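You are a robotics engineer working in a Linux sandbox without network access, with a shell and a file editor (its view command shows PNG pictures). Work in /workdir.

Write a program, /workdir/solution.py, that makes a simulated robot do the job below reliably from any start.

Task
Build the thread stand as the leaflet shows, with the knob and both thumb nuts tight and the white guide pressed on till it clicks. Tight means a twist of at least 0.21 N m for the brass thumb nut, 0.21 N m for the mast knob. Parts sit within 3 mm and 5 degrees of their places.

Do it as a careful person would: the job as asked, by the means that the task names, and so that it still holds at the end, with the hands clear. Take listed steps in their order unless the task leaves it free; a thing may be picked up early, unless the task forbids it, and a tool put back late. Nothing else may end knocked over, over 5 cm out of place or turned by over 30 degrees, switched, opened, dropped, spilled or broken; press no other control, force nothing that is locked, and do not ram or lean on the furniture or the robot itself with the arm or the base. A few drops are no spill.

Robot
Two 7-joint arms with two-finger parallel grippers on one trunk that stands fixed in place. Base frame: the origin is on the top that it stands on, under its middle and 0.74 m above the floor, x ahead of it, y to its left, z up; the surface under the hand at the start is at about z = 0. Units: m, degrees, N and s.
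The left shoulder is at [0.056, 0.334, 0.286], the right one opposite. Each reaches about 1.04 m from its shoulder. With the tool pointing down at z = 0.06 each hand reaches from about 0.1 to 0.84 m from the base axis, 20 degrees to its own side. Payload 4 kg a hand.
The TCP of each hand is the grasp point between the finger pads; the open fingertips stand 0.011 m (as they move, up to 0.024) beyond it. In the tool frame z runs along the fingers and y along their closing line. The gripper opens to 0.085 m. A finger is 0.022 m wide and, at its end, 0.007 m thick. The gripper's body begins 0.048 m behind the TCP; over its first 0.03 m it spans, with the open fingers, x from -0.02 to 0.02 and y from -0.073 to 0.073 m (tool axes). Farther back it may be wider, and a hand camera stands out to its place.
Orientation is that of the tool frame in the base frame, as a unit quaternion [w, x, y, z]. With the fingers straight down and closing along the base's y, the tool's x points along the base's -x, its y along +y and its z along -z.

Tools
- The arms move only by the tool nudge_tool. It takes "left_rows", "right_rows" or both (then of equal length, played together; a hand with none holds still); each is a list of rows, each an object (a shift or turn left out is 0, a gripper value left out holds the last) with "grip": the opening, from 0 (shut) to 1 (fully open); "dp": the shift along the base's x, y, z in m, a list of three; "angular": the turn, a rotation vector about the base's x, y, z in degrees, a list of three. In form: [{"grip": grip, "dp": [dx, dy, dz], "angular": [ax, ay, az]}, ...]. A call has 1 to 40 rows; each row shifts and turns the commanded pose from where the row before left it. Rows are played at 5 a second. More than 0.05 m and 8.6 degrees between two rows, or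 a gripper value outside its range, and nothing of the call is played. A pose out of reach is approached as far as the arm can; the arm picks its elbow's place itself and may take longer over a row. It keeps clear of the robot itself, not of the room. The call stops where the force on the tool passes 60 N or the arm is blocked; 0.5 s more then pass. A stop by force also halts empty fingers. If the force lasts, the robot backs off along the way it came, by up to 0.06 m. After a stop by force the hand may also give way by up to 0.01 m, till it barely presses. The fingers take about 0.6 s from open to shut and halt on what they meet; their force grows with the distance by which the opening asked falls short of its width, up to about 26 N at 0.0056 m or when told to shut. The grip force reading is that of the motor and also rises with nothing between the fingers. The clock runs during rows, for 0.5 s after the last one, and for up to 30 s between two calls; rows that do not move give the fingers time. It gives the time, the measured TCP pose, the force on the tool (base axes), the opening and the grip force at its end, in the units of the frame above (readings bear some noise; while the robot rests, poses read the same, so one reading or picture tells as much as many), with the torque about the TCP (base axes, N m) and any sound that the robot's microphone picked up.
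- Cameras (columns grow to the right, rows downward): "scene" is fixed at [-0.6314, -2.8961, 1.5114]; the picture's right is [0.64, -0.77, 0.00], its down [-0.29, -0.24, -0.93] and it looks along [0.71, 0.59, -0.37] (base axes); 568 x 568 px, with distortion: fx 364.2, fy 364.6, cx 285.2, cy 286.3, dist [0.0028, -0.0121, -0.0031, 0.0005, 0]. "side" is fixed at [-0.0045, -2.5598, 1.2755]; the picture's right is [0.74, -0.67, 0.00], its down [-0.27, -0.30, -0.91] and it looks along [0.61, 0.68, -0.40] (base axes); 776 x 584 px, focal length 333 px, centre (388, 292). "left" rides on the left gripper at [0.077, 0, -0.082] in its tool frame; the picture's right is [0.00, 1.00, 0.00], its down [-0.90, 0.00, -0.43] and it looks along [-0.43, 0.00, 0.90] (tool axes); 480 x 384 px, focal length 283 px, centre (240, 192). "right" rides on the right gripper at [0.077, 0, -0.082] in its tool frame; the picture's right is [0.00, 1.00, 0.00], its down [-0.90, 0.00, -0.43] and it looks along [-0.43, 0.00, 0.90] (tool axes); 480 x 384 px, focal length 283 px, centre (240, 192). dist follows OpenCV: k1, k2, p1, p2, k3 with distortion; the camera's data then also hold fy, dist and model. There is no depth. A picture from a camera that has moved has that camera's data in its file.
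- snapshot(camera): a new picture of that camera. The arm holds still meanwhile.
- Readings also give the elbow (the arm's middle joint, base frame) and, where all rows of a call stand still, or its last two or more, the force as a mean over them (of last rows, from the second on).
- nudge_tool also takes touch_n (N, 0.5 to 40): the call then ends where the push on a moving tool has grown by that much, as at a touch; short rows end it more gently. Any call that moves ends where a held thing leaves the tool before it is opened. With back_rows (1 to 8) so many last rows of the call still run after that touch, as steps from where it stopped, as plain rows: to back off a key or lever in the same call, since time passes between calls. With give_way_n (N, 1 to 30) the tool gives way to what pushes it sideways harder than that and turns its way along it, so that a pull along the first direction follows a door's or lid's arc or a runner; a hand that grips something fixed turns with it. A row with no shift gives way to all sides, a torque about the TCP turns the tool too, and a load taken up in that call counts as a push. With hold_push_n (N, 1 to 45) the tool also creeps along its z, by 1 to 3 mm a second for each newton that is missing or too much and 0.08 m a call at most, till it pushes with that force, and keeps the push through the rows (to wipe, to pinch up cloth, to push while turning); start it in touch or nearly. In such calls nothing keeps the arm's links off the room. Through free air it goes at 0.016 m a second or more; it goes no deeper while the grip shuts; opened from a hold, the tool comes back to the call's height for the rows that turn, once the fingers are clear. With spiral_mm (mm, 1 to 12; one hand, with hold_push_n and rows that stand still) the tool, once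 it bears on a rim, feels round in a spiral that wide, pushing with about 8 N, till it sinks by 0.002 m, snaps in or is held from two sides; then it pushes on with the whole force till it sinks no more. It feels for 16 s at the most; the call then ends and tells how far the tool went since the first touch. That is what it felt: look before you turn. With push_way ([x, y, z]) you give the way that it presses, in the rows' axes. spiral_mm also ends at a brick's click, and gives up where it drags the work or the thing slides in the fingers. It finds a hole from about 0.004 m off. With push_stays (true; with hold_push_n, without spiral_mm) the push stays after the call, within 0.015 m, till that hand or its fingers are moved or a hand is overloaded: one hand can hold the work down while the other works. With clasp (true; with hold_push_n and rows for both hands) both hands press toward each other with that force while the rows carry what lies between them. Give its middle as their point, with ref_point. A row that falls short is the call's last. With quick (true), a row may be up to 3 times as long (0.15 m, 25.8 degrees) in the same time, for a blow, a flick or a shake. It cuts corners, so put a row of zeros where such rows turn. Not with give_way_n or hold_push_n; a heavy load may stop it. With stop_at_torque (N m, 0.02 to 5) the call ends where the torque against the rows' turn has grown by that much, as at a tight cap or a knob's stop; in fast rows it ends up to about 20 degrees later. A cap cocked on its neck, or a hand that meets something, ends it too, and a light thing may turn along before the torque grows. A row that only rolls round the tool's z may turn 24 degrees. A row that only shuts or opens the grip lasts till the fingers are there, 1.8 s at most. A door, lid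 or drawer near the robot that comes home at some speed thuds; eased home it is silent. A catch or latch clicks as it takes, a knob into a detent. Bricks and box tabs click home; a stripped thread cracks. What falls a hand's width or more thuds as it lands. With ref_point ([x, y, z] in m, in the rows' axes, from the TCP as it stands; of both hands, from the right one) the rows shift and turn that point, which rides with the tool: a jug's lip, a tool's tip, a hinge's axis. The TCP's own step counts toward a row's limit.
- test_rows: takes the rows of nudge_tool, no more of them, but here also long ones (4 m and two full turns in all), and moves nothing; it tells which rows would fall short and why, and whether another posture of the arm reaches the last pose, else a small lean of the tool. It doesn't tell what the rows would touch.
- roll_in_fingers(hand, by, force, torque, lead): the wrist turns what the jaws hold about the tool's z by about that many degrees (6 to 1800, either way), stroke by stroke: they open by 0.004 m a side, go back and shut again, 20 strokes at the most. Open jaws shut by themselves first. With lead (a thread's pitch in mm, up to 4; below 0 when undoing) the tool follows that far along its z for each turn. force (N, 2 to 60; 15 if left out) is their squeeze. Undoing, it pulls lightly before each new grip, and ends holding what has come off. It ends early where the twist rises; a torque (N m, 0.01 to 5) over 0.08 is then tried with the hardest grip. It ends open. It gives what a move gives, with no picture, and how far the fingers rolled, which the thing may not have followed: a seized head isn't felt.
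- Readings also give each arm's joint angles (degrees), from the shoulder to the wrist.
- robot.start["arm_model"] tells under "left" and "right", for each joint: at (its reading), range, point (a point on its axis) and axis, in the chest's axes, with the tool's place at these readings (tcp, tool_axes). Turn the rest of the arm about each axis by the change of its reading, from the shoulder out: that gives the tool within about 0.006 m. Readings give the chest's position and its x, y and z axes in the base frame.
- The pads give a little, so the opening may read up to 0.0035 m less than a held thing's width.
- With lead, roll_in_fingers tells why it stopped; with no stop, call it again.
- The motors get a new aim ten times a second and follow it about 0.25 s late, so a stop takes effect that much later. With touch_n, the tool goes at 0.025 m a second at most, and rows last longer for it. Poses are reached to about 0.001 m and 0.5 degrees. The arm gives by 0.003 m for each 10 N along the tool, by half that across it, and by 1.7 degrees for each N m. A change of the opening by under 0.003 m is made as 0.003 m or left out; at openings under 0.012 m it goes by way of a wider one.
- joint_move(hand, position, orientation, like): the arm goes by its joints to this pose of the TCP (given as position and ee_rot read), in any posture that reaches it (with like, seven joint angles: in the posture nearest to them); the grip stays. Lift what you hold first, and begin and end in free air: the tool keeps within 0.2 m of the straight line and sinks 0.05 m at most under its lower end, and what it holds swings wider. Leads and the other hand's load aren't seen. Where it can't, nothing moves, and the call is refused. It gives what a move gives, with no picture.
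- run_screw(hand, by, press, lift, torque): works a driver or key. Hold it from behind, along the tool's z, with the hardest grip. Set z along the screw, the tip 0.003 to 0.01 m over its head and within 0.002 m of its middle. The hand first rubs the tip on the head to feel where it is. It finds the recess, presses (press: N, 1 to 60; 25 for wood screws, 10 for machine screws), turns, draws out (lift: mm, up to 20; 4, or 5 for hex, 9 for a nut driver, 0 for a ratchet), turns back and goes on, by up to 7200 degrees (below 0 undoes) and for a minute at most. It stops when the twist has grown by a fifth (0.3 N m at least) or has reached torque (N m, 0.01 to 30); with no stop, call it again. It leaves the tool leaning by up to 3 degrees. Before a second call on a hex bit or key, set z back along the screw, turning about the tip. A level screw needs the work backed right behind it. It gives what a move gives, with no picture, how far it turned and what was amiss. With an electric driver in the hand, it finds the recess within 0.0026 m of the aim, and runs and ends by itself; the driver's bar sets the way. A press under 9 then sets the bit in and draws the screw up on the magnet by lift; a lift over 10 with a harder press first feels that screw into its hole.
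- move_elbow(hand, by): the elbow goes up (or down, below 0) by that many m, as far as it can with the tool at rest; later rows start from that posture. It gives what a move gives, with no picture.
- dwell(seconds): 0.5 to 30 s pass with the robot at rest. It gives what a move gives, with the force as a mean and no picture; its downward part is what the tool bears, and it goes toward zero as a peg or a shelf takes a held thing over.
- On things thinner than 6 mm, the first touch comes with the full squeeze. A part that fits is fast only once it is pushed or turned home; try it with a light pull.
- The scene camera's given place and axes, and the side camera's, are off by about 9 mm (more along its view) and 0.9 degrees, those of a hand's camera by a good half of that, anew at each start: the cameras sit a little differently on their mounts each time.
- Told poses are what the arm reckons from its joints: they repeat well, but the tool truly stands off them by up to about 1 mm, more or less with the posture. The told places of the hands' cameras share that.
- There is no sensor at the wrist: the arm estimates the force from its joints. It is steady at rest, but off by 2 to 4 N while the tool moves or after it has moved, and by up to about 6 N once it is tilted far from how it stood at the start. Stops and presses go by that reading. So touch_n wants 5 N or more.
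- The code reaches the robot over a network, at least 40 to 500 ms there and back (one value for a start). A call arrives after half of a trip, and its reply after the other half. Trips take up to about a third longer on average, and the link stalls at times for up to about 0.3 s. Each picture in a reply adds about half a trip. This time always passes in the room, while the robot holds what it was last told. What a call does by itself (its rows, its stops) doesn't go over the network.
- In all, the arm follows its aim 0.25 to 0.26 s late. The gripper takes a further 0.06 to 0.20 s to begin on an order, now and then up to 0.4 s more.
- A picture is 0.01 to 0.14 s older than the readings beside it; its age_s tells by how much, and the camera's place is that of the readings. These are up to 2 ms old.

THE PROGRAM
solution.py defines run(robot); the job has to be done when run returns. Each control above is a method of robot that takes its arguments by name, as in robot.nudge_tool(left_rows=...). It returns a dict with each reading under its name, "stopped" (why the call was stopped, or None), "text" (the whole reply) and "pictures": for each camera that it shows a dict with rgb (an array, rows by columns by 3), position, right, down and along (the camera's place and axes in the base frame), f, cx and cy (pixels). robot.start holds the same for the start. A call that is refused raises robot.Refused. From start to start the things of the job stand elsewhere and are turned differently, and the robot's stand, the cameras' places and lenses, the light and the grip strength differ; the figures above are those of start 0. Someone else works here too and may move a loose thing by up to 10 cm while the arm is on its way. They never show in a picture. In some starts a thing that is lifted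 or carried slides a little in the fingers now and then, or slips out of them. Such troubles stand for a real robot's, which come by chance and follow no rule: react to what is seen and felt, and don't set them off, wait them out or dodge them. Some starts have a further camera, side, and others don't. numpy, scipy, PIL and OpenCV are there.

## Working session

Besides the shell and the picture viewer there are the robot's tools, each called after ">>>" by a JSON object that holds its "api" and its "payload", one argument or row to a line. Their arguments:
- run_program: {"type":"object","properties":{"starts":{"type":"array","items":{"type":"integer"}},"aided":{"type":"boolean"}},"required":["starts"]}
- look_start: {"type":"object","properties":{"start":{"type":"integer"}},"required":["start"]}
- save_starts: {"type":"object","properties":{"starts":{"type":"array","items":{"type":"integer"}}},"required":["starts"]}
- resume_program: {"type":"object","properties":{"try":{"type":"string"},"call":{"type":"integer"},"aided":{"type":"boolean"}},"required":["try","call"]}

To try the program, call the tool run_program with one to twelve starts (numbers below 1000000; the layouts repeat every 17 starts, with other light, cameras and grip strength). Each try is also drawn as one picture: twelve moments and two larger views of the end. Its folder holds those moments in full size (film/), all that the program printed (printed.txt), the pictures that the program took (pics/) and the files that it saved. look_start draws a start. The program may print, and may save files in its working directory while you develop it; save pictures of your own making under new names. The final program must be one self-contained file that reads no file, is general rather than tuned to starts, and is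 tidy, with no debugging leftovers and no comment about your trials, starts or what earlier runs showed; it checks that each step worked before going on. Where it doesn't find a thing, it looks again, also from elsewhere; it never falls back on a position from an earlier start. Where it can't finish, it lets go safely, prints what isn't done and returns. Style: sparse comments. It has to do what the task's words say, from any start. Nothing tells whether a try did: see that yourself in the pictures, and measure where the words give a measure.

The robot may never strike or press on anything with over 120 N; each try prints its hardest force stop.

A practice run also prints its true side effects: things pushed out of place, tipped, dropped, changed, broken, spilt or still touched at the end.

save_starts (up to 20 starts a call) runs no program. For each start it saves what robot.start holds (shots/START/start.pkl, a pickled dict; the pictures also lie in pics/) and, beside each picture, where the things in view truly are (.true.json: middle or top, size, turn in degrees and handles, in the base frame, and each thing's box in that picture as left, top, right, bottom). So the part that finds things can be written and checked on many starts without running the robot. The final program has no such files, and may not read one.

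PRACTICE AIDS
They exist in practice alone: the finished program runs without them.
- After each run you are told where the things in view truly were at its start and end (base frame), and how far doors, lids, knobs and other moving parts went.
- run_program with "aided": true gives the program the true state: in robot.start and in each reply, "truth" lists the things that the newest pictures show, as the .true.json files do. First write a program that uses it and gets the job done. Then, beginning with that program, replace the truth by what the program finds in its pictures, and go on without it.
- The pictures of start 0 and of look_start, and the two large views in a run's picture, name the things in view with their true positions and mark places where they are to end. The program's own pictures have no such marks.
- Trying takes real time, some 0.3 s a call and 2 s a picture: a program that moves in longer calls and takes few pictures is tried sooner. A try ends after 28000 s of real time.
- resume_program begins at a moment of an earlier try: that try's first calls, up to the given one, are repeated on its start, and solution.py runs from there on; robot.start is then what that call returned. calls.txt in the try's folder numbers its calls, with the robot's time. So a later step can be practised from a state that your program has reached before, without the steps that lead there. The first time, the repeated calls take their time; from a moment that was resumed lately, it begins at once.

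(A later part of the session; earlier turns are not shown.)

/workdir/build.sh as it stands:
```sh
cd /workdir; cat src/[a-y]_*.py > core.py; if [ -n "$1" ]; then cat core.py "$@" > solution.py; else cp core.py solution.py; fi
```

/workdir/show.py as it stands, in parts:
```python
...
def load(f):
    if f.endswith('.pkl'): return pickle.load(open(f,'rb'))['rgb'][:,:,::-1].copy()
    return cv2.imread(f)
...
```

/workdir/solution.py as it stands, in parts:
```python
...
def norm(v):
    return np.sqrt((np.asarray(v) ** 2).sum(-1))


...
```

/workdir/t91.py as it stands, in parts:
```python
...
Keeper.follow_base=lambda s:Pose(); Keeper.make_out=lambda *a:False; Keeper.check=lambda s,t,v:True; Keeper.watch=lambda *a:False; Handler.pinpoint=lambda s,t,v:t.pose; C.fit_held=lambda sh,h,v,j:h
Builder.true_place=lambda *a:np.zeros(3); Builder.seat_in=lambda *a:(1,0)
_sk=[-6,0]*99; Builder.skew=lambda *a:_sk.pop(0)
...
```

>>> {"api": "resume_program", "payload": {
  "try": "033_start102",
  "call": 403,
  "aided": true
}}

```text
start 102: the program ran to its end; ended at 1108 s after 60 calls; force stops 0; side effects: none; picture: runs/046_start102/film.png
truly, at the start (base frame, m): cone holder middle [0.194, -0.181, 0.027], turned -156.0 degrees; cork pad middle [0.433, -0.107, 0.014], turned 45.0 degrees; tension disc middle [0.422, -0.005, 0.021], turned 45.0 degrees; tension disc middle [0.378, -0.049, 0.021], turned 45.0 degrees; purple yarn cone middle [0.228, -0.095, 0.065], turned -38.0 degrees; tension spring middle [0.337, -0.09, 0.028], turned 45.0 degrees; cork pad middle [0.809, 0.401, 0.013], turned 61.0 degrees; tension disc middle [0.641, 0.214, 0.021], turned 45.0 degrees; cone holder middle [0.725, 0.427, 0.036], turned -26.0 degrees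; tension disc middle [0.685, 0.258, 0.021], turned 45.0 degrees; tension spring middle [0.726, 0.299, 0.028], turned 45.0 degrees; green mast middle [0.343, -0.194, 0.075], turned 45.0 degrees; orange yarn cone middle [0.706, 0.033, 0.056], turned -78.0 degrees; silver mast middle [0.831, 0.293, 0.079], turned 45.0 degrees; guide arm middle [0.595, 0.041, 0.022], turned 45.0 degrees; china guide middle [0.358, 0.01, 0.018], turned 122.0 degrees
truly, at the end (base frame, m): cork pad middle [0.439, 0.104, 0.028], turned 35.0 degrees; tension disc middle [0.499, 0.044, 0.04], turned 54.0 degrees; purple yarn cone middle [0.44, 0.103, 0.089], turned -92.0 degrees; cork pad middle [0.533, 0.196, 0.028], turned 45.0 degrees; tension disc middle [0.592, 0.137, 0.04], turned 16.0 degrees; green mast middle [0.486, 0.15, 0.092], turned 42.0 degrees; orange yarn cone middle [0.533, 0.197, 0.089], turned -28.0 degrees; silver mast middle [0.486, 0.15, 0.206], turned -45.0 degrees; guide arm middle [0.486, 0.15, 0.262], turned 45.0 degrees; china guide middle [0.545, 0.091, 0.045], turned -52.0 degrees; mast knob middle [0.486, 0.15, 0.279], turned -51.0 degrees; brass thumb nut middle [0.499, 0.044, 0.067], turned -69.0 degrees; brass thumb nut middle [0.592, 0.137, 0.067], turned 35.0 degrees
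truly, parts that move: brown carton back bottom flap turns from 90 (shut) to 0 (open) degrees: 0 at the start, 0 to 0 on the way, 0 at the end
offset 7.2
offset 0.3
[461] The thread stand is built.
```

```bash
cd /workdir && export OMP_NUM_THREADS=1 && sh build.sh && python3 lint.py && awk 'length>120' src/* && sed -i 's/^Builder.true_place=/Builder.stud_offset=lambda s:0; Builder.true_place=/' t26.py t91.py && python3 t91.py 033s105 && cp solution.py final_047.py && cmp solution.py core.py && grep -nE "open\(|pickle|truth|import " solution.py | tr '\n' ';'
```

```text
unused in surface {'n'}
undefined set()
once ['__call__', '__mul__']
attrs never read set()
[]
2321
L 3  guide:r90t30 | 724s 281 cpu 48
2:import contextlib;3:import copy;4:import functools;5:import itertools;7:import cv2;8:import numpy as np;9:from scipy.spatial import ConvexHull;10:from scipy.spatial.transform import Rotation;
```

>>> {"api": "run_program", "payload": {
  "starts": [153,154,156,157,159,160,161,164,165,169,179,196]
}}

```text
start 153: the program ran to its end; ended at 1439 s after 504 calls; force stops 0; side effects: none; picture: runs/047_start153/film.png
truly, at the start (base frame, m): cone holder middle [0.194, -0.181, 0.027], turned -156.0 degrees; cork pad middle [0.433, -0.107, 0.014], turned 45.0 degrees; tension disc middle [0.422, -0.005, 0.021], turned 45.0 degrees; tension disc middle [0.378, -0.049, 0.021], turned 45.0 degrees; purple yarn cone middle [0.228, -0.095, 0.065], turned -38.0 degrees; tension spring middle [0.337, -0.09, 0.028], turned 45.0 degrees; cork pad middle [0.809, 0.401, 0.013], turned 61.0 degrees; tension disc middle [0.641, 0.214, 0.021], turned 45.0 degrees; cone holder middle [0.725, 0.427, 0.036], turned -26.0 degrees; tension disc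 middle [0.685, 0.258, 0.021], turned 45.0 degrees; tension spring middle [0.726, 0.299, 0.028], turned 45.0 degrees; green mast middle [0.343, -0.194, 0.075], turned 45.0 degrees; orange yarn cone middle [0.706, 0.033, 0.056], turned -78.0 degrees; silver mast middle [0.831, 0.293, 0.079], turned 45.0 degrees; guide arm middle [0.595, 0.041, 0.022], turned 45.0 degrees; china guide middle [0.358, 0.01, 0.018], turned 122.0 degrees
truly, at the end (base frame, m): cone holder middle [0.44, 0.104, 0.06], turned -94.0 degrees; tension disc middle [0.499, 0.044, 0.04], turned 47.0 degrees; purple yarn cone middle [0.441, 0.104, 0.089], turned 12.0 degrees; cone holder middle [0.533, 0.197, 0.06], turned -15.0 degrees; tension disc middle [0.592, 0.138, 0.04], turned 16.0 degrees; green mast middle [0.486, 0.151, 0.092], turned 43.0 degrees; orange yarn cone middle [0.533, 0.197, 0.089], turned -28.0 degrees; silver mast middle [0.486, 0.151, 0.206], turned -45.0 degrees; guide arm middle [0.487, 0.15, 0.262], turned 45.0 degrees; china guide middle [0.545, 0.091, 0.045], turned -12.0 degrees; mast knob middle [0.486, 0.151, 0.279], turned -125.0 degrees; brass thumb nut middle [0.499, 0.044, 0.067], turned -69.0 degrees; brass thumb nut middle [0.592, 0.138, 0.067], turned -17.0 degrees
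truly, parts that move: brown carton back bottom flap turns from 90 (shut) to 0 (open) degrees: 0 at the start, 0 to 0 on the way, 0 at the end; brown carton left bottom flap turns from 90 (shut) to 0 (open) degrees: 0 at the start, 0 to 0 on the way, 0 at the end
the brass thumb nut slipped out
the brass thumb nut lay where it could not be taken
The thread stand is built.

start 154: the program ran to its end; ended at 1512 s after 616 calls; force stops 0; side effects: none; picture: runs/047_start154/film.png
truly, at the start (base frame, m): cone holder middle [0.273, -0.265, 0.027], turned -106.0 degrees; tension disc middle [0.422, -0.005, 0.021], turned 45.0 degrees; tension disc middle [0.378, -0.049, 0.021], turned 45.0 degrees; purple yarn cone middle [0.323, -0.004, 0.065], turned -130.0 degrees; tension spring middle [0.337, -0.09, 0.028], turned 45.0 degrees; cork pad middle [0.893, 0.211, 0.005], turned -53.0 degrees; tension disc middle [0.641, 0.214, 0.021], turned 45.0 degrees; cone holder middle [0.568, 0.452, 0.015], turned -114.0 degrees; tension disc middle [0.685, 0.258, 0.021], turned 45.0 degrees; tension spring middle [0.726, 0.299, 0.028], turned 45.0 degrees; green mast middle [0.343, -0.194, 0.075], turned 45.0 degrees; orange yarn cone middle [0.761, 0.482, 0.056], turned -106.0 degrees; silver mast middle [0.831, 0.293, 0.079], turned 45.0 degrees; guide arm middle [0.595, 0.041, 0.022], turned 45.0 degrees; china guide middle [0.491, 0.259, 0.018], turned 97.0 degrees; mast knob middle [0.697, 0.136, 0.021], turned -137.0 degrees
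truly, at the end (base frame, m): tension disc middle [0.499, 0.044, 0.04], turned 52.0 degrees; purple yarn cone middle [0.441, 0.104, 0.089], turned -100.0 degrees; cork pad middle [0.533, 0.197, 0.028], turned -57.0 degrees; cone holder middle [0.44, 0.104, 0.06], turned -76.0 degrees; tension disc middle [0.593, 0.138, 0.04], turned 41.0 degrees; green mast middle [0.486, 0.151, 0.092], turned 43.0 degrees; orange yarn cone middle [0.534, 0.197, 0.089], turned -156.0 degrees; silver mast middle [0.486, 0.151, 0.206], turned -44.0 degrees; guide arm middle [0.487, 0.151, 0.262], turned 46.0 degrees; china guide middle [0.546, 0.091, 0.045], turned -155.0 degrees; mast knob middle [0.486, 0.151, 0.279], turned -153.0 degrees; brass thumb nut middle [0.499, 0.045, 0.067], turned 178.0 degrees; brass thumb nut middle [0.592, 0.138, 0.067], turned 74.0 degrees; thread stand leaflet middle [0.298, 0.264, 0.133], turned 47.0 degrees
truly, parts that move: brown carton back bottom flap turns from 90 (shut) to 0 (open) degrees: 0 at the start, 0 to 0 on the way, 0 at the end; brown carton left bottom flap turns from 90 (shut) to 0 (open) degrees: 0 at the start, 0 to 0 on the way, 0 at the end
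the orange yarn cone is not where it was
the orange yarn cone is not where it was
the orange yarn cone is not to be found
the orange yarn cone is not where it was
the orange yarn cone is not where it was
The thread stand is built.

start 156: the program ran to its end; ended at 978 s after 403 calls; force stops 0; side effects: none; picture: runs/047_start156/film.png
truly, at the start (base frame, m): cone holder middle [0.131, -0.158, 0.027], turned -18.0 degrees; cork pad middle [0.426, -0.179, 0.014], turned -89.0 degrees; tension disc middle [0.387, -0.04, 0.021], turned 45.0 degrees; tension disc middle [0.343, -0.084, 0.021], turned 45.0 degrees; purple yarn cone middle [0.25, -0.005, 0.065], turned 73.0 degrees; cork pad middle [0.709, 0.168, 0.014], turned 45.0 degrees; tension disc middle [0.606, 0.179, 0.021], turned 45.0 degrees; cone holder middle [0.706, 0.381, 0.036], turned -84.0 degrees; tension disc middle [0.65, 0.223, 0.021], turned 45.0 degrees; tension spring middle [0.691, 0.264, 0.028], turned 45.0 degrees; green mast middle [0.308, -0.23, 0.075], turned 45.0 degrees; orange yarn cone middle [0.845, 0.152, 0.056], turned -70.0 degrees; silver mast middle [0.795, 0.258, 0.079], turned 45.0 degrees; guide arm middle [0.56, 0.006, 0.022], turned 45.0 degrees; china guide middle [0.496, -0.076, 0.018], turned -64.0 degrees; mast knob middle [0.677, 0.047, 0.012], turned 66.0 degrees
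truly, at the end (base frame, m): cone holder middle [0.405, 0.068, 0.06], turned 52.0 degrees; cork pad middle [0.405, 0.068, 0.028], turned -39.0 degrees; tension disc middle [0.465, 0.008, 0.04], turned 71.0 degrees; purple yarn cone middle [0.406, 0.067, 0.089], turned 83.0 degrees; cone holder middle [0.499, 0.161, 0.06], turned -75.0 degrees; tension disc middle [0.558, 0.101, 0.04], turned 43.0 degrees; green mast middle [0.452, 0.115, 0.092], turned 42.0 degrees; orange yarn cone middle [0.499, 0.161, 0.089], turned -100.0 degrees; silver mast middle [0.452, 0.115, 0.206], turned 45.0 degrees; guide arm middle [0.451, 0.114, 0.262], turned 45.0 degrees; china guide middle [0.511, 0.055, 0.045], turned 128.0 degrees; mast knob middle [0.452, 0.115, 0.279], turned 36.0 degrees; brass thumb nut middle [0.464, 0.008, 0.067], turned 137.0 degrees; brass thumb nut middle [0.558, 0.102, 0.067], turned -112.0 degrees; thread stand leaflet middle [0.295, 0.263, 0.133], turned 44.0 degrees
truly, parts that move: brown carton back bottom flap turns from 90 (shut) to 0 (open) degrees: 0 at the start, 0 to 0 on the way, 0 at the end; brown carton left bottom flap turns from 90 (shut) to 0 (open) degrees: 0 at the start, 0 to 0 on the way, 0 at the end
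The thread stand is built.

start 157: the program ran to its end; ended at 1147 s after 442 calls; force stops 0; side effects: none; picture: runs/047_start157/film.png
truly, at the start (base frame, m): cone holder middle [0.197, -0.153, 0.031], turned 167.0 degrees; purple yarn cone middle [0.228, -0.046, 0.065], turned -148.0 degrees; cork pad middle [0.65, 0.028, 0.005], turned 10.0 degrees; tension disc middle [0.606, 0.25, 0.021], turned 45.0 degrees; cone holder middle [0.628, 0.454, 0.036], turned 80.0 degrees; tension disc middle [0.65, 0.293, 0.021], turned 45.0 degrees; tension spring middle [0.691, 0.334, 0.028], turned 45.0 degrees; green mast middle [0.308, -0.159, 0.075], turned 45.0 degrees; orange yarn cone middle [0.759, 0.441, 0.065], turned 101.0 degrees; silver mast middle [0.795, 0.329, 0.079], turned 45.0 degrees; guide arm middle [0.56, 0.076, 0.022], turned 45.0 degrees; mast knob middle [0.529, 0.328, 0.021], turned -140.0 degrees; thread stand leaflet middle [0.29, 0.327, 0.133], turned 47.0 degrees; thread stand base middle [0.474, 0.163, 0.054], turned 45.0 degrees
truly, at the end (base frame, m): cone holder middle [0.405, 0.139, 0.06], turned -134.0 degrees; cork pad middle [0.498, 0.232, 0.028], turned -24.0 degrees; tension disc middle [0.464, 0.08, 0.04], turned 66.0 degrees; purple yarn cone middle [0.405, 0.138, 0.089], turned 162.0 degrees; cork pad middle [0.405, 0.139, 0.028], turned 0.0 degrees; cone holder middle [0.498, 0.232, 0.06], turned 58.0 degrees; tension disc middle [0.557, 0.173, 0.04], turned 12.0 degrees; green mast middle [0.451, 0.186, 0.092], turned 44.0 degrees; orange yarn cone middle [0.497, 0.232, 0.089], turned 51.0 degrees; silver mast middle [0.451, 0.185, 0.206], turned 45.0 degrees; guide arm middle [0.451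, 0.185, 0.262], turned 44.0 degrees; china guide middle [0.511, 0.126, 0.045], turned -31.0 degrees; mast knob middle [0.451, 0.185, 0.279], turned 167.0 degrees; brass thumb nut middle [0.464, 0.08, 0.067], turned 104.0 degrees; brass thumb nut middle [0.557, 0.173, 0.067], turned 60.0 degrees; thread stand leaflet middle [0.29, 0.327, 0.133], turned 47.0 degrees
truly, parts that move: brown carton back bottom flap turns from 90 (shut) to 0 (open) degrees: 0 at the start, 0 to 0 on the way, 0 at the end; brown carton left bottom flap turns from 90 (shut) to 0 (open) degrees: 0 at the start, 0 to 0 on the way, 0 at the end
the brass thumb nut is not where it was
The thread stand is built.

start 159: the program ran to its end; ended at 1509 s after 594 calls; force stops 0; side effects: none; picture: runs/047_start159/film.png
truly, at the start (base frame, m): cone holder middle [0.158, -0.186, 0.031], turned 143.0 degrees; cork pad middle [0.395, -0.175, 0.014], turned -167.0 degrees; tension disc middle [0.387, -0.04, 0.021], turned 45.0 degrees; tension disc middle [0.343, -0.084, 0.021], turned 45.0 degrees; purple yarn cone middle [0.215, -0.049, 0.065], turned 113.0 degrees; cork pad middle [0.702, 0.008, 0.005], turned -82.0 degrees; tension disc middle [0.606, 0.179, 0.021], turned 45.0 degrees; cone holder middle [0.877, 0.241, 0.031], turned 169.0 degrees; tension disc middle [0.65, 0.223, 0.021], turned 45.0 degrees; tension spring middle [0.691, 0.264, 0.028], turned 45.0 degrees; green mast middle [0.308, -0.23, 0.075], turned 45.0 degrees; orange yarn cone middle [0.626, 0.369, 0.065], turned -174.0 degrees; silver mast middle [0.795, 0.258, 0.079], turned 45.0 degrees; guide arm middle [0.56, 0.006, 0.022], turned 45.0 degrees; china guide middle [0.463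, -0.111, 0.018], turned -177.0 degrees; mast knob middle [0.555, 0.244, 0.021], turned 45.0 degrees
truly, at the end (base frame, m): cone holder middle [0.404, 0.068, 0.06], turned -143.0 degrees; tension disc middle [0.464, 0.009, 0.04], turned 67.0 degrees; purple yarn cone middle [0.404, 0.067, 0.089], turned 130.0 degrees; cork pad middle [0.498, 0.161, 0.028], turned -115.0 degrees; tension disc middle [0.557, 0.101, 0.04], turned 28.0 degrees; green mast middle [0.451, 0.115, 0.092], turned 43.0 degrees; orange yarn cone middle [0.498, 0.161, 0.089], turned 146.0 degrees; silver mast middle [0.451, 0.115, 0.206], turned 45.0 degrees; guide arm middle [0.452, 0.114, 0.262], turned 45.0 degrees; china guide middle [0.511, 0.055, 0.045], turned 164.0 degrees; mast knob middle [0.451, 0.115, 0.279], turned 18.0 degrees; brass thumb nut middle [0.464, 0.008, 0.067], turned -143.0 degrees; brass thumb nut middle [0.558, 0.102, 0.067], turned -64.0 degrees; thread stand leaflet middle [0.303, 0.276, 0.133], turned 45.0 degrees
truly, parts that move: brown carton back bottom flap turns from 90 (shut) to 0 (open) degrees: 0 at the start, 0 to 0 on the way, 0 at the end; brown carton left bottom flap turns from 90 (shut) to 0 (open) degrees: 0 at the start, 0 to 0 on the way, 0 at the end
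the brass thumb nut is not where it was
the green mast is not down on its place
The thread stand is built.

start 160: the program ran to its end; ended at 1066 s after 430 calls; force stops 0; side effects: none; picture: runs/047_start160/film.png
truly, at the start (base frame, m): cone holder middle [0.276, -0.008, 0.036], turned 13.0 degrees; cork pad middle [0.352, -0.147, 0.014], turned -85.0 degrees; purple yarn cone middle [0.154, -0.189, 0.061], turned -55.0 degrees; cork pad middle [0.742, 0.131, 0.005], turned -102.0 degrees; tension disc middle [0.571, 0.214, 0.021], turned 45.0 degrees; cone holder middle [0.768, 0.405, 0.027], turned -62.0 degrees; tension disc middle [0.614, 0.258, 0.021], turned 45.0 degrees; green mast middle [0.272, -0.194, 0.075], turned 45.0 degrees; orange yarn cone middle [0.641, 0.508, 0.061], turned -83.0 degrees; silver mast middle [0.76, 0.293, 0.079], turned 45.0 degrees; guide arm middle [0.525, 0.041, 0.022], turned 45.0 degrees; mast knob middle [0.52, 0.279, 0.021], turned 45.0 degrees; brass thumb nut middle [0.568, 0.357, 0.016], turned -118.0 degrees; thread stand leaflet middle [0.312, 0.34, 0.133], turned 43.0 degrees; red scrap tray middle [0.605, 0.385, -0.115], turned 135.0 degrees; thread stand base middle [0.438, 0.127, 0.054], turned 45.0 degrees
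truly, at the end (base frame, m): cork pad middle [0.368, 0.103, 0.028], turned -23.0 degrees; tension disc middle [0.427, 0.044, 0.04], turned 15.0 degrees; purple yarn cone middle [0.369, 0.104, 0.089], turned 29.0 degrees; cone holder middle [0.462, 0.197, 0.06], turned -114.0 degrees; tension disc middle [0.521, 0.137, 0.04], turned 12.0 degrees; green mast middle [0.415, 0.15, 0.092], turned 44.0 degrees; orange yarn cone middle [0.462, 0.196, 0.089], turned -76.0 degrees; silver mast middle [0.415, 0.15, 0.206], turned 45.0 degrees; guide arm middle [0.415, 0.15, 0.262], turned 45.0 degrees; china guide middle [0.474, 0.091, 0.045], turned 4.0 degrees; mast knob middle [0.415, 0.15, 0.279], turned 21.0 degrees; brass thumb nut middle [0.428, 0.044, 0.067], turned 23.0 degrees; brass thumb nut middle [0.521, 0.137, 0.067], turned -148.0 degrees; thread stand leaflet middle [0.312, 0.34, 0.133], turned 43.0 degrees
truly, parts that move: brown carton back wall turns from 90 (shut) to 0 (open) degrees: 178 at the start, 178 to 178 on the way, 178 at the end; brown carton back bottom flap turns from 90 (shut) to 0 (open) degrees: 0 at the start, 0 to 0 on the way, 0 at the end; brown carton left bottom flap turns from 90 (shut) to 0 (open) degrees: 0 at the start, 0 to 0 on the way, 0 at the end
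something has been moved
The thread stand is built.

start 161: the program ran to its end; ended at 1095 s after 455 calls; force stops 0; side effects: none; picture: runs/047_start161/film.png
truly, at the start (base frame, m): cork pad middle [0.404, -0.183, 0.014], turned 111.0 degrees; tension disc middle [0.387, -0.04, 0.021], turned 45.0 degrees; tension disc middle [0.343, -0.084, 0.021], turned 45.0 degrees; purple yarn cone middle [0.129, -0.209, 0.056], turned -39.0 degrees; tension spring middle [0.302, -0.125, 0.028], turned 45.0 degrees; cork pad middle [0.599, 0.282, 0.014], turned 42.0 degrees; cone holder middle [0.564, 0.376, 0.032], turned -60.0 degrees; tension disc middle [0.65, 0.223, 0.021], turned 45.0 degrees; tension spring middle [0.691, 0.264, 0.028], turned 45.0 degrees; green mast middle [0.308, -0.23, 0.075], turned 45.0 degrees; orange yarn cone middle [0.634, 0.455, 0.061], turned -70.0 degrees; silver mast middle [0.795, 0.258, 0.079], turned 45.0 degrees; guide arm middle [0.56, 0.006, 0.022], turned 45.0 degrees; china guide middle [0.458, -0.074, 0.018], turned 171.0 degrees; mast knob middle [0.518, 0.241, 0.021], turned 85.0 degrees; brass thumb nut middle [0.263, -0.164, 0.016], turned 45.0 degrees
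truly, at the end (base frame, m): cork pad middle [0.404, 0.069, 0.028], turned 171.0 degrees; tension disc middle [0.463, 0.009, 0.04], turned 54.0 degrees; purple yarn cone middle [0.404, 0.068, 0.089], turned -39.0 degrees; cork pad middle [0.497, 0.161, 0.028], turned -1.0 degrees; tension disc middle [0.557, 0.101, 0.04], turned 44.0 degrees; green mast middle [0.451, 0.115, 0.092], turned 132.0 degrees; orange yarn cone middle [0.499, 0.161, 0.089], turned -83.0 degrees; silver mast middle [0.451, 0.115, 0.206], turned 45.0 degrees; guide arm middle [0.451, 0.115, 0.262], turned 44.0 degrees; china guide middle [0.51, 0.055, 0.045], turned -53.0 degrees; mast knob middle [0.451, 0.115, 0.279], turned 117.0 degrees; brass thumb nut middle [0.557, 0.102, 0.067], turned 81.0 degrees; brass thumb nut middle [0.463, 0.009, 0.067], turned 0.0 degrees
truly, parts that move: brown carton back bottom flap turns from 90 (shut) to 0 (open) degrees: 0 at the start, 0 to 0 on the way, 0 at the end; brown carton left bottom flap turns from 90 (shut) to 0 (open) degrees: 0 at the start, 0 to 0 on the way, 0 at the end
the china guide is not where it was
The thread stand is built.

start 164: the program ran to its end; ended at 1118 s after 434 calls; force stops 0; side effects: none; picture: runs/047_start164/film.png
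truly, at the start (base frame, m): cone holder middle [0.363, -0.215, 0.036], turned 122.0 degrees; cork pad middle [0.282, -0.296, 0.012], turned -137.0 degrees; tension disc middle [0.387, -0.04, 0.021], turned 45.0 degrees; tension disc middle [0.343, -0.084, 0.021], turned 45.0 degrees; purple yarn cone middle [0.154, -0.2, 0.06], turned 56.0 degrees; tension spring middle [0.302, -0.125, 0.028], turned 45.0 degrees; cork pad middle [0.63, -0.049, 0.005], turned 58.0 degrees; tension disc middle [0.606, 0.179, 0.021], turned 45.0 degrees; cone holder middle [0.672, 0.483, 0.027], turned 68.0 degrees; tension disc middle [0.65, 0.223, 0.021], turned 45.0 degrees; tension spring middle [0.691, 0.264, 0.028], turned 45.0 degrees; green mast middle [0.308, -0.23, 0.075], turned 45.0 degrees; orange yarn cone middle [0.766, 0.325, 0.065], turned -76.0 degrees; silver mast middle [0.795, 0.258, 0.079], turned 45.0 degrees; guide arm middle [0.56, 0.006, 0.022], turned 45.0 degrees; china guide middle [0.314, 0.064, 0.018], turned -93.0 degrees
truly, at the end (base frame, m): cone holder middle [0.406, 0.068, 0.06], turned 173.0 degrees; cork pad middle [0.499, 0.161, 0.028], turned -121.0 degrees; tension disc middle [0.465, 0.008, 0.04], turned 7.0 degrees; purple yarn cone middle [0.406, 0.068, 0.089], turned 141.0 degrees; tension disc middle [0.557, 0.102, 0.04], turned 33.0 degrees; green mast middle [0.452, 0.115, 0.092], turned 134.0 degrees; orange yarn cone middle [0.499, 0.162, 0.089], turned -167.0 degrees; silver mast middle [0.452, 0.115, 0.206], turned 45.0 degrees; guide arm middle [0.452, 0.115, 0.262], turned 45.0 degrees; china guide middle [0.511, 0.055, 0.045], turned 64.0 degrees; mast knob middle [0.452, 0.115, 0.279], turned -6.0 degrees; brass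 thumb nut middle [0.558, 0.102, 0.067], turned 100.0 degrees; brass thumb nut middle [0.465, 0.009, 0.067], turned 172.0 degrees; thread stand leaflet middle [0.316, 0.291, 0.133], turned 49.0 degrees
truly, parts that move: brown carton back bottom flap turns from 90 (shut) to 0 (open) degrees: 0 at the start, 0 to 0 on the way, 0 at the end; brown carton left bottom flap turns from 90 (shut) to 0 (open) degrees: 0 at the start, 0 to 0 on the way, 0 at the end; brown carton back wall turns from 90 (shut) to 0 (open) degrees: 178 at the start, 178 to 178 on the way, 178 at the end
the tension spring slipped out
The thread stand is built.

start 165: the program ran to its end; ended at 1211 s after 508 calls; force stops 0; side effects: none; picture: runs/047_start165/film.png
truly, at the start (base frame, m): purple yarn cone middle [0.246, 0.0, 0.065], turned 1.0 degrees; cork pad middle [0.741, 0.443, 0.005], turned 0.0 degrees; tension disc middle [0.571, 0.214, 0.021], turned 45.0 degrees; cone holder middle [0.81, 0.276, 0.036], turned 178.0 degrees; tension disc middle [0.614, 0.258, 0.021], turned 45.0 degrees; tension spring middle [0.655, 0.299, 0.028], turned 45.0 degrees; green mast middle [0.272, -0.194, 0.075], turned 45.0 degrees; orange yarn cone middle [0.468, 0.525, 0.056], turned -173.0 degrees; silver mast middle [0.76, 0.293, 0.079], turned 45.0 degrees; guide arm middle [0.525, 0.041, 0.022], turned 45.0 degrees; mast knob middle [0.494, 0.294, 0.021], turned -33.0 degrees; brass thumb nut middle [0.538, -0.054, 0.007], turned 100.0 degrees; thread stand leaflet middle [0.291, 0.309, 0.133], turned 46.0 degrees; thread stand base middle [0.438, 0.127, 0.054], turned 45.0 degrees
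truly, at the end (base frame, m): cork pad middle [0.37, 0.102, 0.028], turned -123.0 degrees; tension disc middle [0.429, 0.044, 0.04], turned 9.0 degrees; purple yarn cone middle [0.37, 0.102, 0.089], turned 24.0 degrees; cork pad middle [0.463, 0.196, 0.028], turned -26.0 degrees; cone holder middle [0.463, 0.195, 0.06], turned 130.0 degrees; tension disc middle [0.522, 0.137, 0.04], turned 12.0 degrees; green mast middle [0.416, 0.149, 0.092], turned 44.0 degrees; orange yarn cone middle [0.462, 0.195, 0.089], turned 167.0 degrees; silver mast middle [0.415, 0.149, 0.206], turned -45.0 degrees; guide arm middle [0.415, 0.149, 0.262], turned 45.0 degrees; china guide middle [0.475, 0.09, 0.045], turned -177.0 degrees; mast knob middle [0.415, 0.149, 0.279], turned -47.0 degrees; brass thumb nut middle [0.522, 0.137, 0.067], turned -118.0 degrees; brass thumb nut middle [0.429, 0.043, 0.067], turned 102.0 degrees; thread stand leaflet middle [0.291, 0.309, 0.133], turned 46.0 degrees
truly, parts that move: brown carton back bottom flap turns from 90 (shut) to 0 (open) degrees: 0 at the start, 0 to 0 on the way, 0 at the end; brown carton left bottom flap turns from 90 (shut) to 0 (open) degrees: 0 at the start, 0 to 0 on the way, 0 at the end
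the china guide is not where it was
the cone holder did not come up
The thread stand is built.

start 169: the program ran to its end; ended at 1669 s after 599 calls; force stops 0; side effects: none; picture: runs/047_start169/film.png
truly, at the start (base frame, m): cone holder middle [0.152, -0.173, 0.015], turned 129.0 degrees; cork pad middle [0.423, -0.11, 0.014], turned 109.0 degrees; purple yarn cone middle [0.214, -0.278, 0.024], turned 128.0 degrees; cork pad middle [0.54, -0.079, 0.005], turned -30.0 degrees; tension disc middle [0.606, 0.25, 0.021], turned 45.0 degrees; cone holder middle [0.572, 0.397, 0.036], turned -52.0 degrees; tension disc middle [0.65, 0.293, 0.021], turned 45.0 degrees; tension spring middle [0.691, 0.334, 0.028], turned 45.0 degrees; green mast middle [0.308, -0.159, 0.075], turned 45.0 degrees; orange yarn cone middle [0.699, 0.408, 0.065], turned -42.0 degrees; silver mast middle [0.795, 0.329, 0.079], turned 45.0 degrees; guide arm middle [0.56, 0.076, 0.022], turned 45.0 degrees; china guide middle [0.429, 0.269, 0.018], turned -141.0 degrees; mast knob middle [0.531, 0.301, 0.021], turned -103.0 degrees; thread stand leaflet middle [0.266, 0.292, 0.133], turned 44.0 degrees; thread stand base middle [0.474, 0.163, 0.054], turned 45.0 degrees
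truly, at the end (base frame, m): cone holder middle [0.498, 0.232, 0.06], turned 20.0 degrees; cork pad middle [0.406, 0.139, 0.028], turned 153.0 degrees; tension disc middle [0.465, 0.08, 0.04], turned 17.0 degrees; purple yarn cone middle [0.406, 0.139, 0.089], turned 79.0 degrees; tension disc middle [0.559, 0.173, 0.04], turned 16.0 degrees; green mast middle [0.452, 0.186, 0.092], turned 42.0 degrees; orange yarn cone middle [0.498, 0.232, 0.089], turned -102.0 degrees; silver mast middle [0.452, 0.186, 0.206], turned -134.0 degrees; guide arm middle [0.452, 0.186, 0.262], turned 45.0 degrees; china guide middle [0.512, 0.127, 0.045], turned -28.0 degrees; mast knob middle [0.452, 0.186, 0.279], turned -28.0 degrees; brass thumb nut middle [0.465, 0.08, 0.067], turned -159.0 degrees; brass thumb nut middle [0.558, 0.173, 0.067], turned -118.0 degrees; thread stand leaflet middle [0.266, 0.292, 0.133], turned 44.0 degrees
truly, parts that move: brown carton back bottom flap turns from 90 (shut) to 0 (open) degrees: 0 at the start, 0 to 0 on the way, 0 at the end; brown carton left bottom flap turns from 90 (shut) to 0 (open) degrees: 0 at the start, 0 to 0 on the way, 0 at the end
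the china guide is not where it was
The thread stand is built.

start 179: the simulator could not run this start; take another

start 196: the program ran to its end; ended at 1366 s after 489 calls; force stops 0; side effects: none; picture: runs/047_start196/film.png
truly, at the start (base frame, m): cone holder middle [0.392, -0.081, 0.036], turned -164.0 degrees; cork pad middle [0.201, -0.189, 0.005], turned -159.0 degrees; purple yarn cone middle [0.15, -0.034, 0.065], turned -133.0 degrees; cork pad middle [0.745, 0.146, 0.005], turned -13.0 degrees; tension disc middle [0.606, 0.25, 0.021], turned 45.0 degrees; cone holder middle [0.691, 0.257, 0.036], turned 129.0 degrees; tension disc middle [0.65, 0.293, 0.021], turned 45.0 degrees; tension spring middle [0.691, 0.334, 0.028], turned 45.0 degrees; green mast middle [0.308, -0.159, 0.075], turned 45.0 degrees; orange yarn cone middle [0.504, 0.506, 0.056], turned 52.0 degrees; silver mast middle [0.795, 0.329, 0.079], turned 45.0 degrees; guide arm middle [0.56, 0.076, 0.022], turned 45.0 degrees; china guide middle [0.353, 0.183, 0.018], turned 74.0 degrees; mast knob middle [0.547, 0.337, 0.021], turned -75.0 degrees; brass thumb nut middle [0.872, 0.354, 0.007], turned 103.0 degrees; thread stand leaflet middle [0.31, 0.332, 0.133], turned 44.0 degrees
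truly, at the end (base frame, m): cone holder middle [0.404, 0.139, 0.06], turned -165.0 degrees; cork pad middle [0.498, 0.233, 0.028], turned -116.0 degrees; tension disc middle [0.463, 0.079, 0.04], turned 13.0 degrees; purple yarn cone middle [0.405, 0.14, 0.089], turned -131.0 degrees; tension disc middle [0.557, 0.173, 0.04], turned 48.0 degrees; green mast middle [0.451, 0.186, 0.092], turned 133.0 degrees; orange yarn cone middle [0.497, 0.232, 0.089], turned 52.0 degrees; silver mast middle [0.451, 0.186, 0.206], turned -135.0 degrees; guide arm middle [0.451, 0.186, 0.262], turned 45.0 degrees; china guide middle [0.51, 0.126, 0.045], turned -53.0 degrees; mast knob middle [0.451, 0.186, 0.279], turned -111.0 degrees; brass thumb nut middle [0.464, 0.08, 0.067], turned 53.0 degrees; brass thumb nut middle [0.557, 0.173, 0.067], turned 89.0 degrees; thread stand leaflet middle [0.31, 0.332, 0.133], turned 44.0 degrees
truly, parts that move: brown carton back bottom flap turns from 90 (shut) to 0 (open) degrees: 0 at the start, 0 to 0 on the way, 0 at the end; brown carton left bottom flap turns from 90 (shut) to 0 (open) degrees: 0 at the start, 0 to 0 on the way, 0 at the end
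the purple yarn cone is not where it was
The thread stand is built.
```

```bash
cd /workdir; cmp solution.py runs/047_start196/solution.py && cmp solution.py final_047.py && echo same; grep -n "#" solution.py | grep -v -- "# ---" | cut -c1-140; python3 - <<'E'
import json,glob,cv2,numpy as np
T=[]
for p in ([0.465,0.009,0.051],[0.558,0.102,0.051]):
    C=[]
    for f in sorted(glob.glob('runs/047_start164/pics/*.json')):
        if '/000_' in f: continue
        j=json.load(open(f)); d=np.array(p)-j['position']; z=d@j['along']
        u,v=j['cx']+j['f']*(d@j['right'])/z, j['cy']+j['f']*(d@j['down'])/z
        slope=np.degrees(np.arccos(-d[2]/np.linalg.norm(d)))
        if z>0 and 30<u<450 and 30<v<235 and slope>25 and z<.3: C.append((f[:-5],u,v,z))
    for f,u,v,z in C[-3:]:
        r=int(283*.035/z); im=cv2.resize(cv2.getRectSubPix(cv2.imread(f+'.png'),(2*r,2*r),(u,v)),(190,190),interpolation=cv2.INTER_CUBIC)
        cv2.putText(im,f.split('/')[-1],(3,13),0,.45,(0,255,255),1); T.append(im)
cv2.imwrite('v.png',np.hstack(T))
E
```

```text
same
391:# Where the board holds the parts that come racked, from the middle of the base.
397:# The leaflet's steps: the part, its place on the base, and the height (mm) of the post or socket that it goes on.
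651:STROKE = 130  # degrees of roll either way in screwing
652:GIVE = 0.3 * MM  # per newton along the tool
1262:# Where on a finger's pad a part may be held, the best first: mm across the finger and back from its tip.
1265:ROOMY, TIGHT = 3 * MM, 1 * MM  # room round the hand as it takes a part
1521:# Looks over the bench: the aim (mm from the base's middle, along the board), the distance and the camera's side.
1667:        self.veer = 0  # degrees by which the next search looks from elsewhere
1668:        self.blanks = []  # places where a part seemed to be and was not
```

View /workdir/v.png

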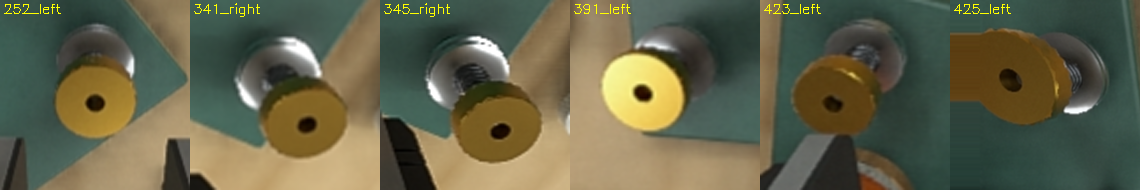

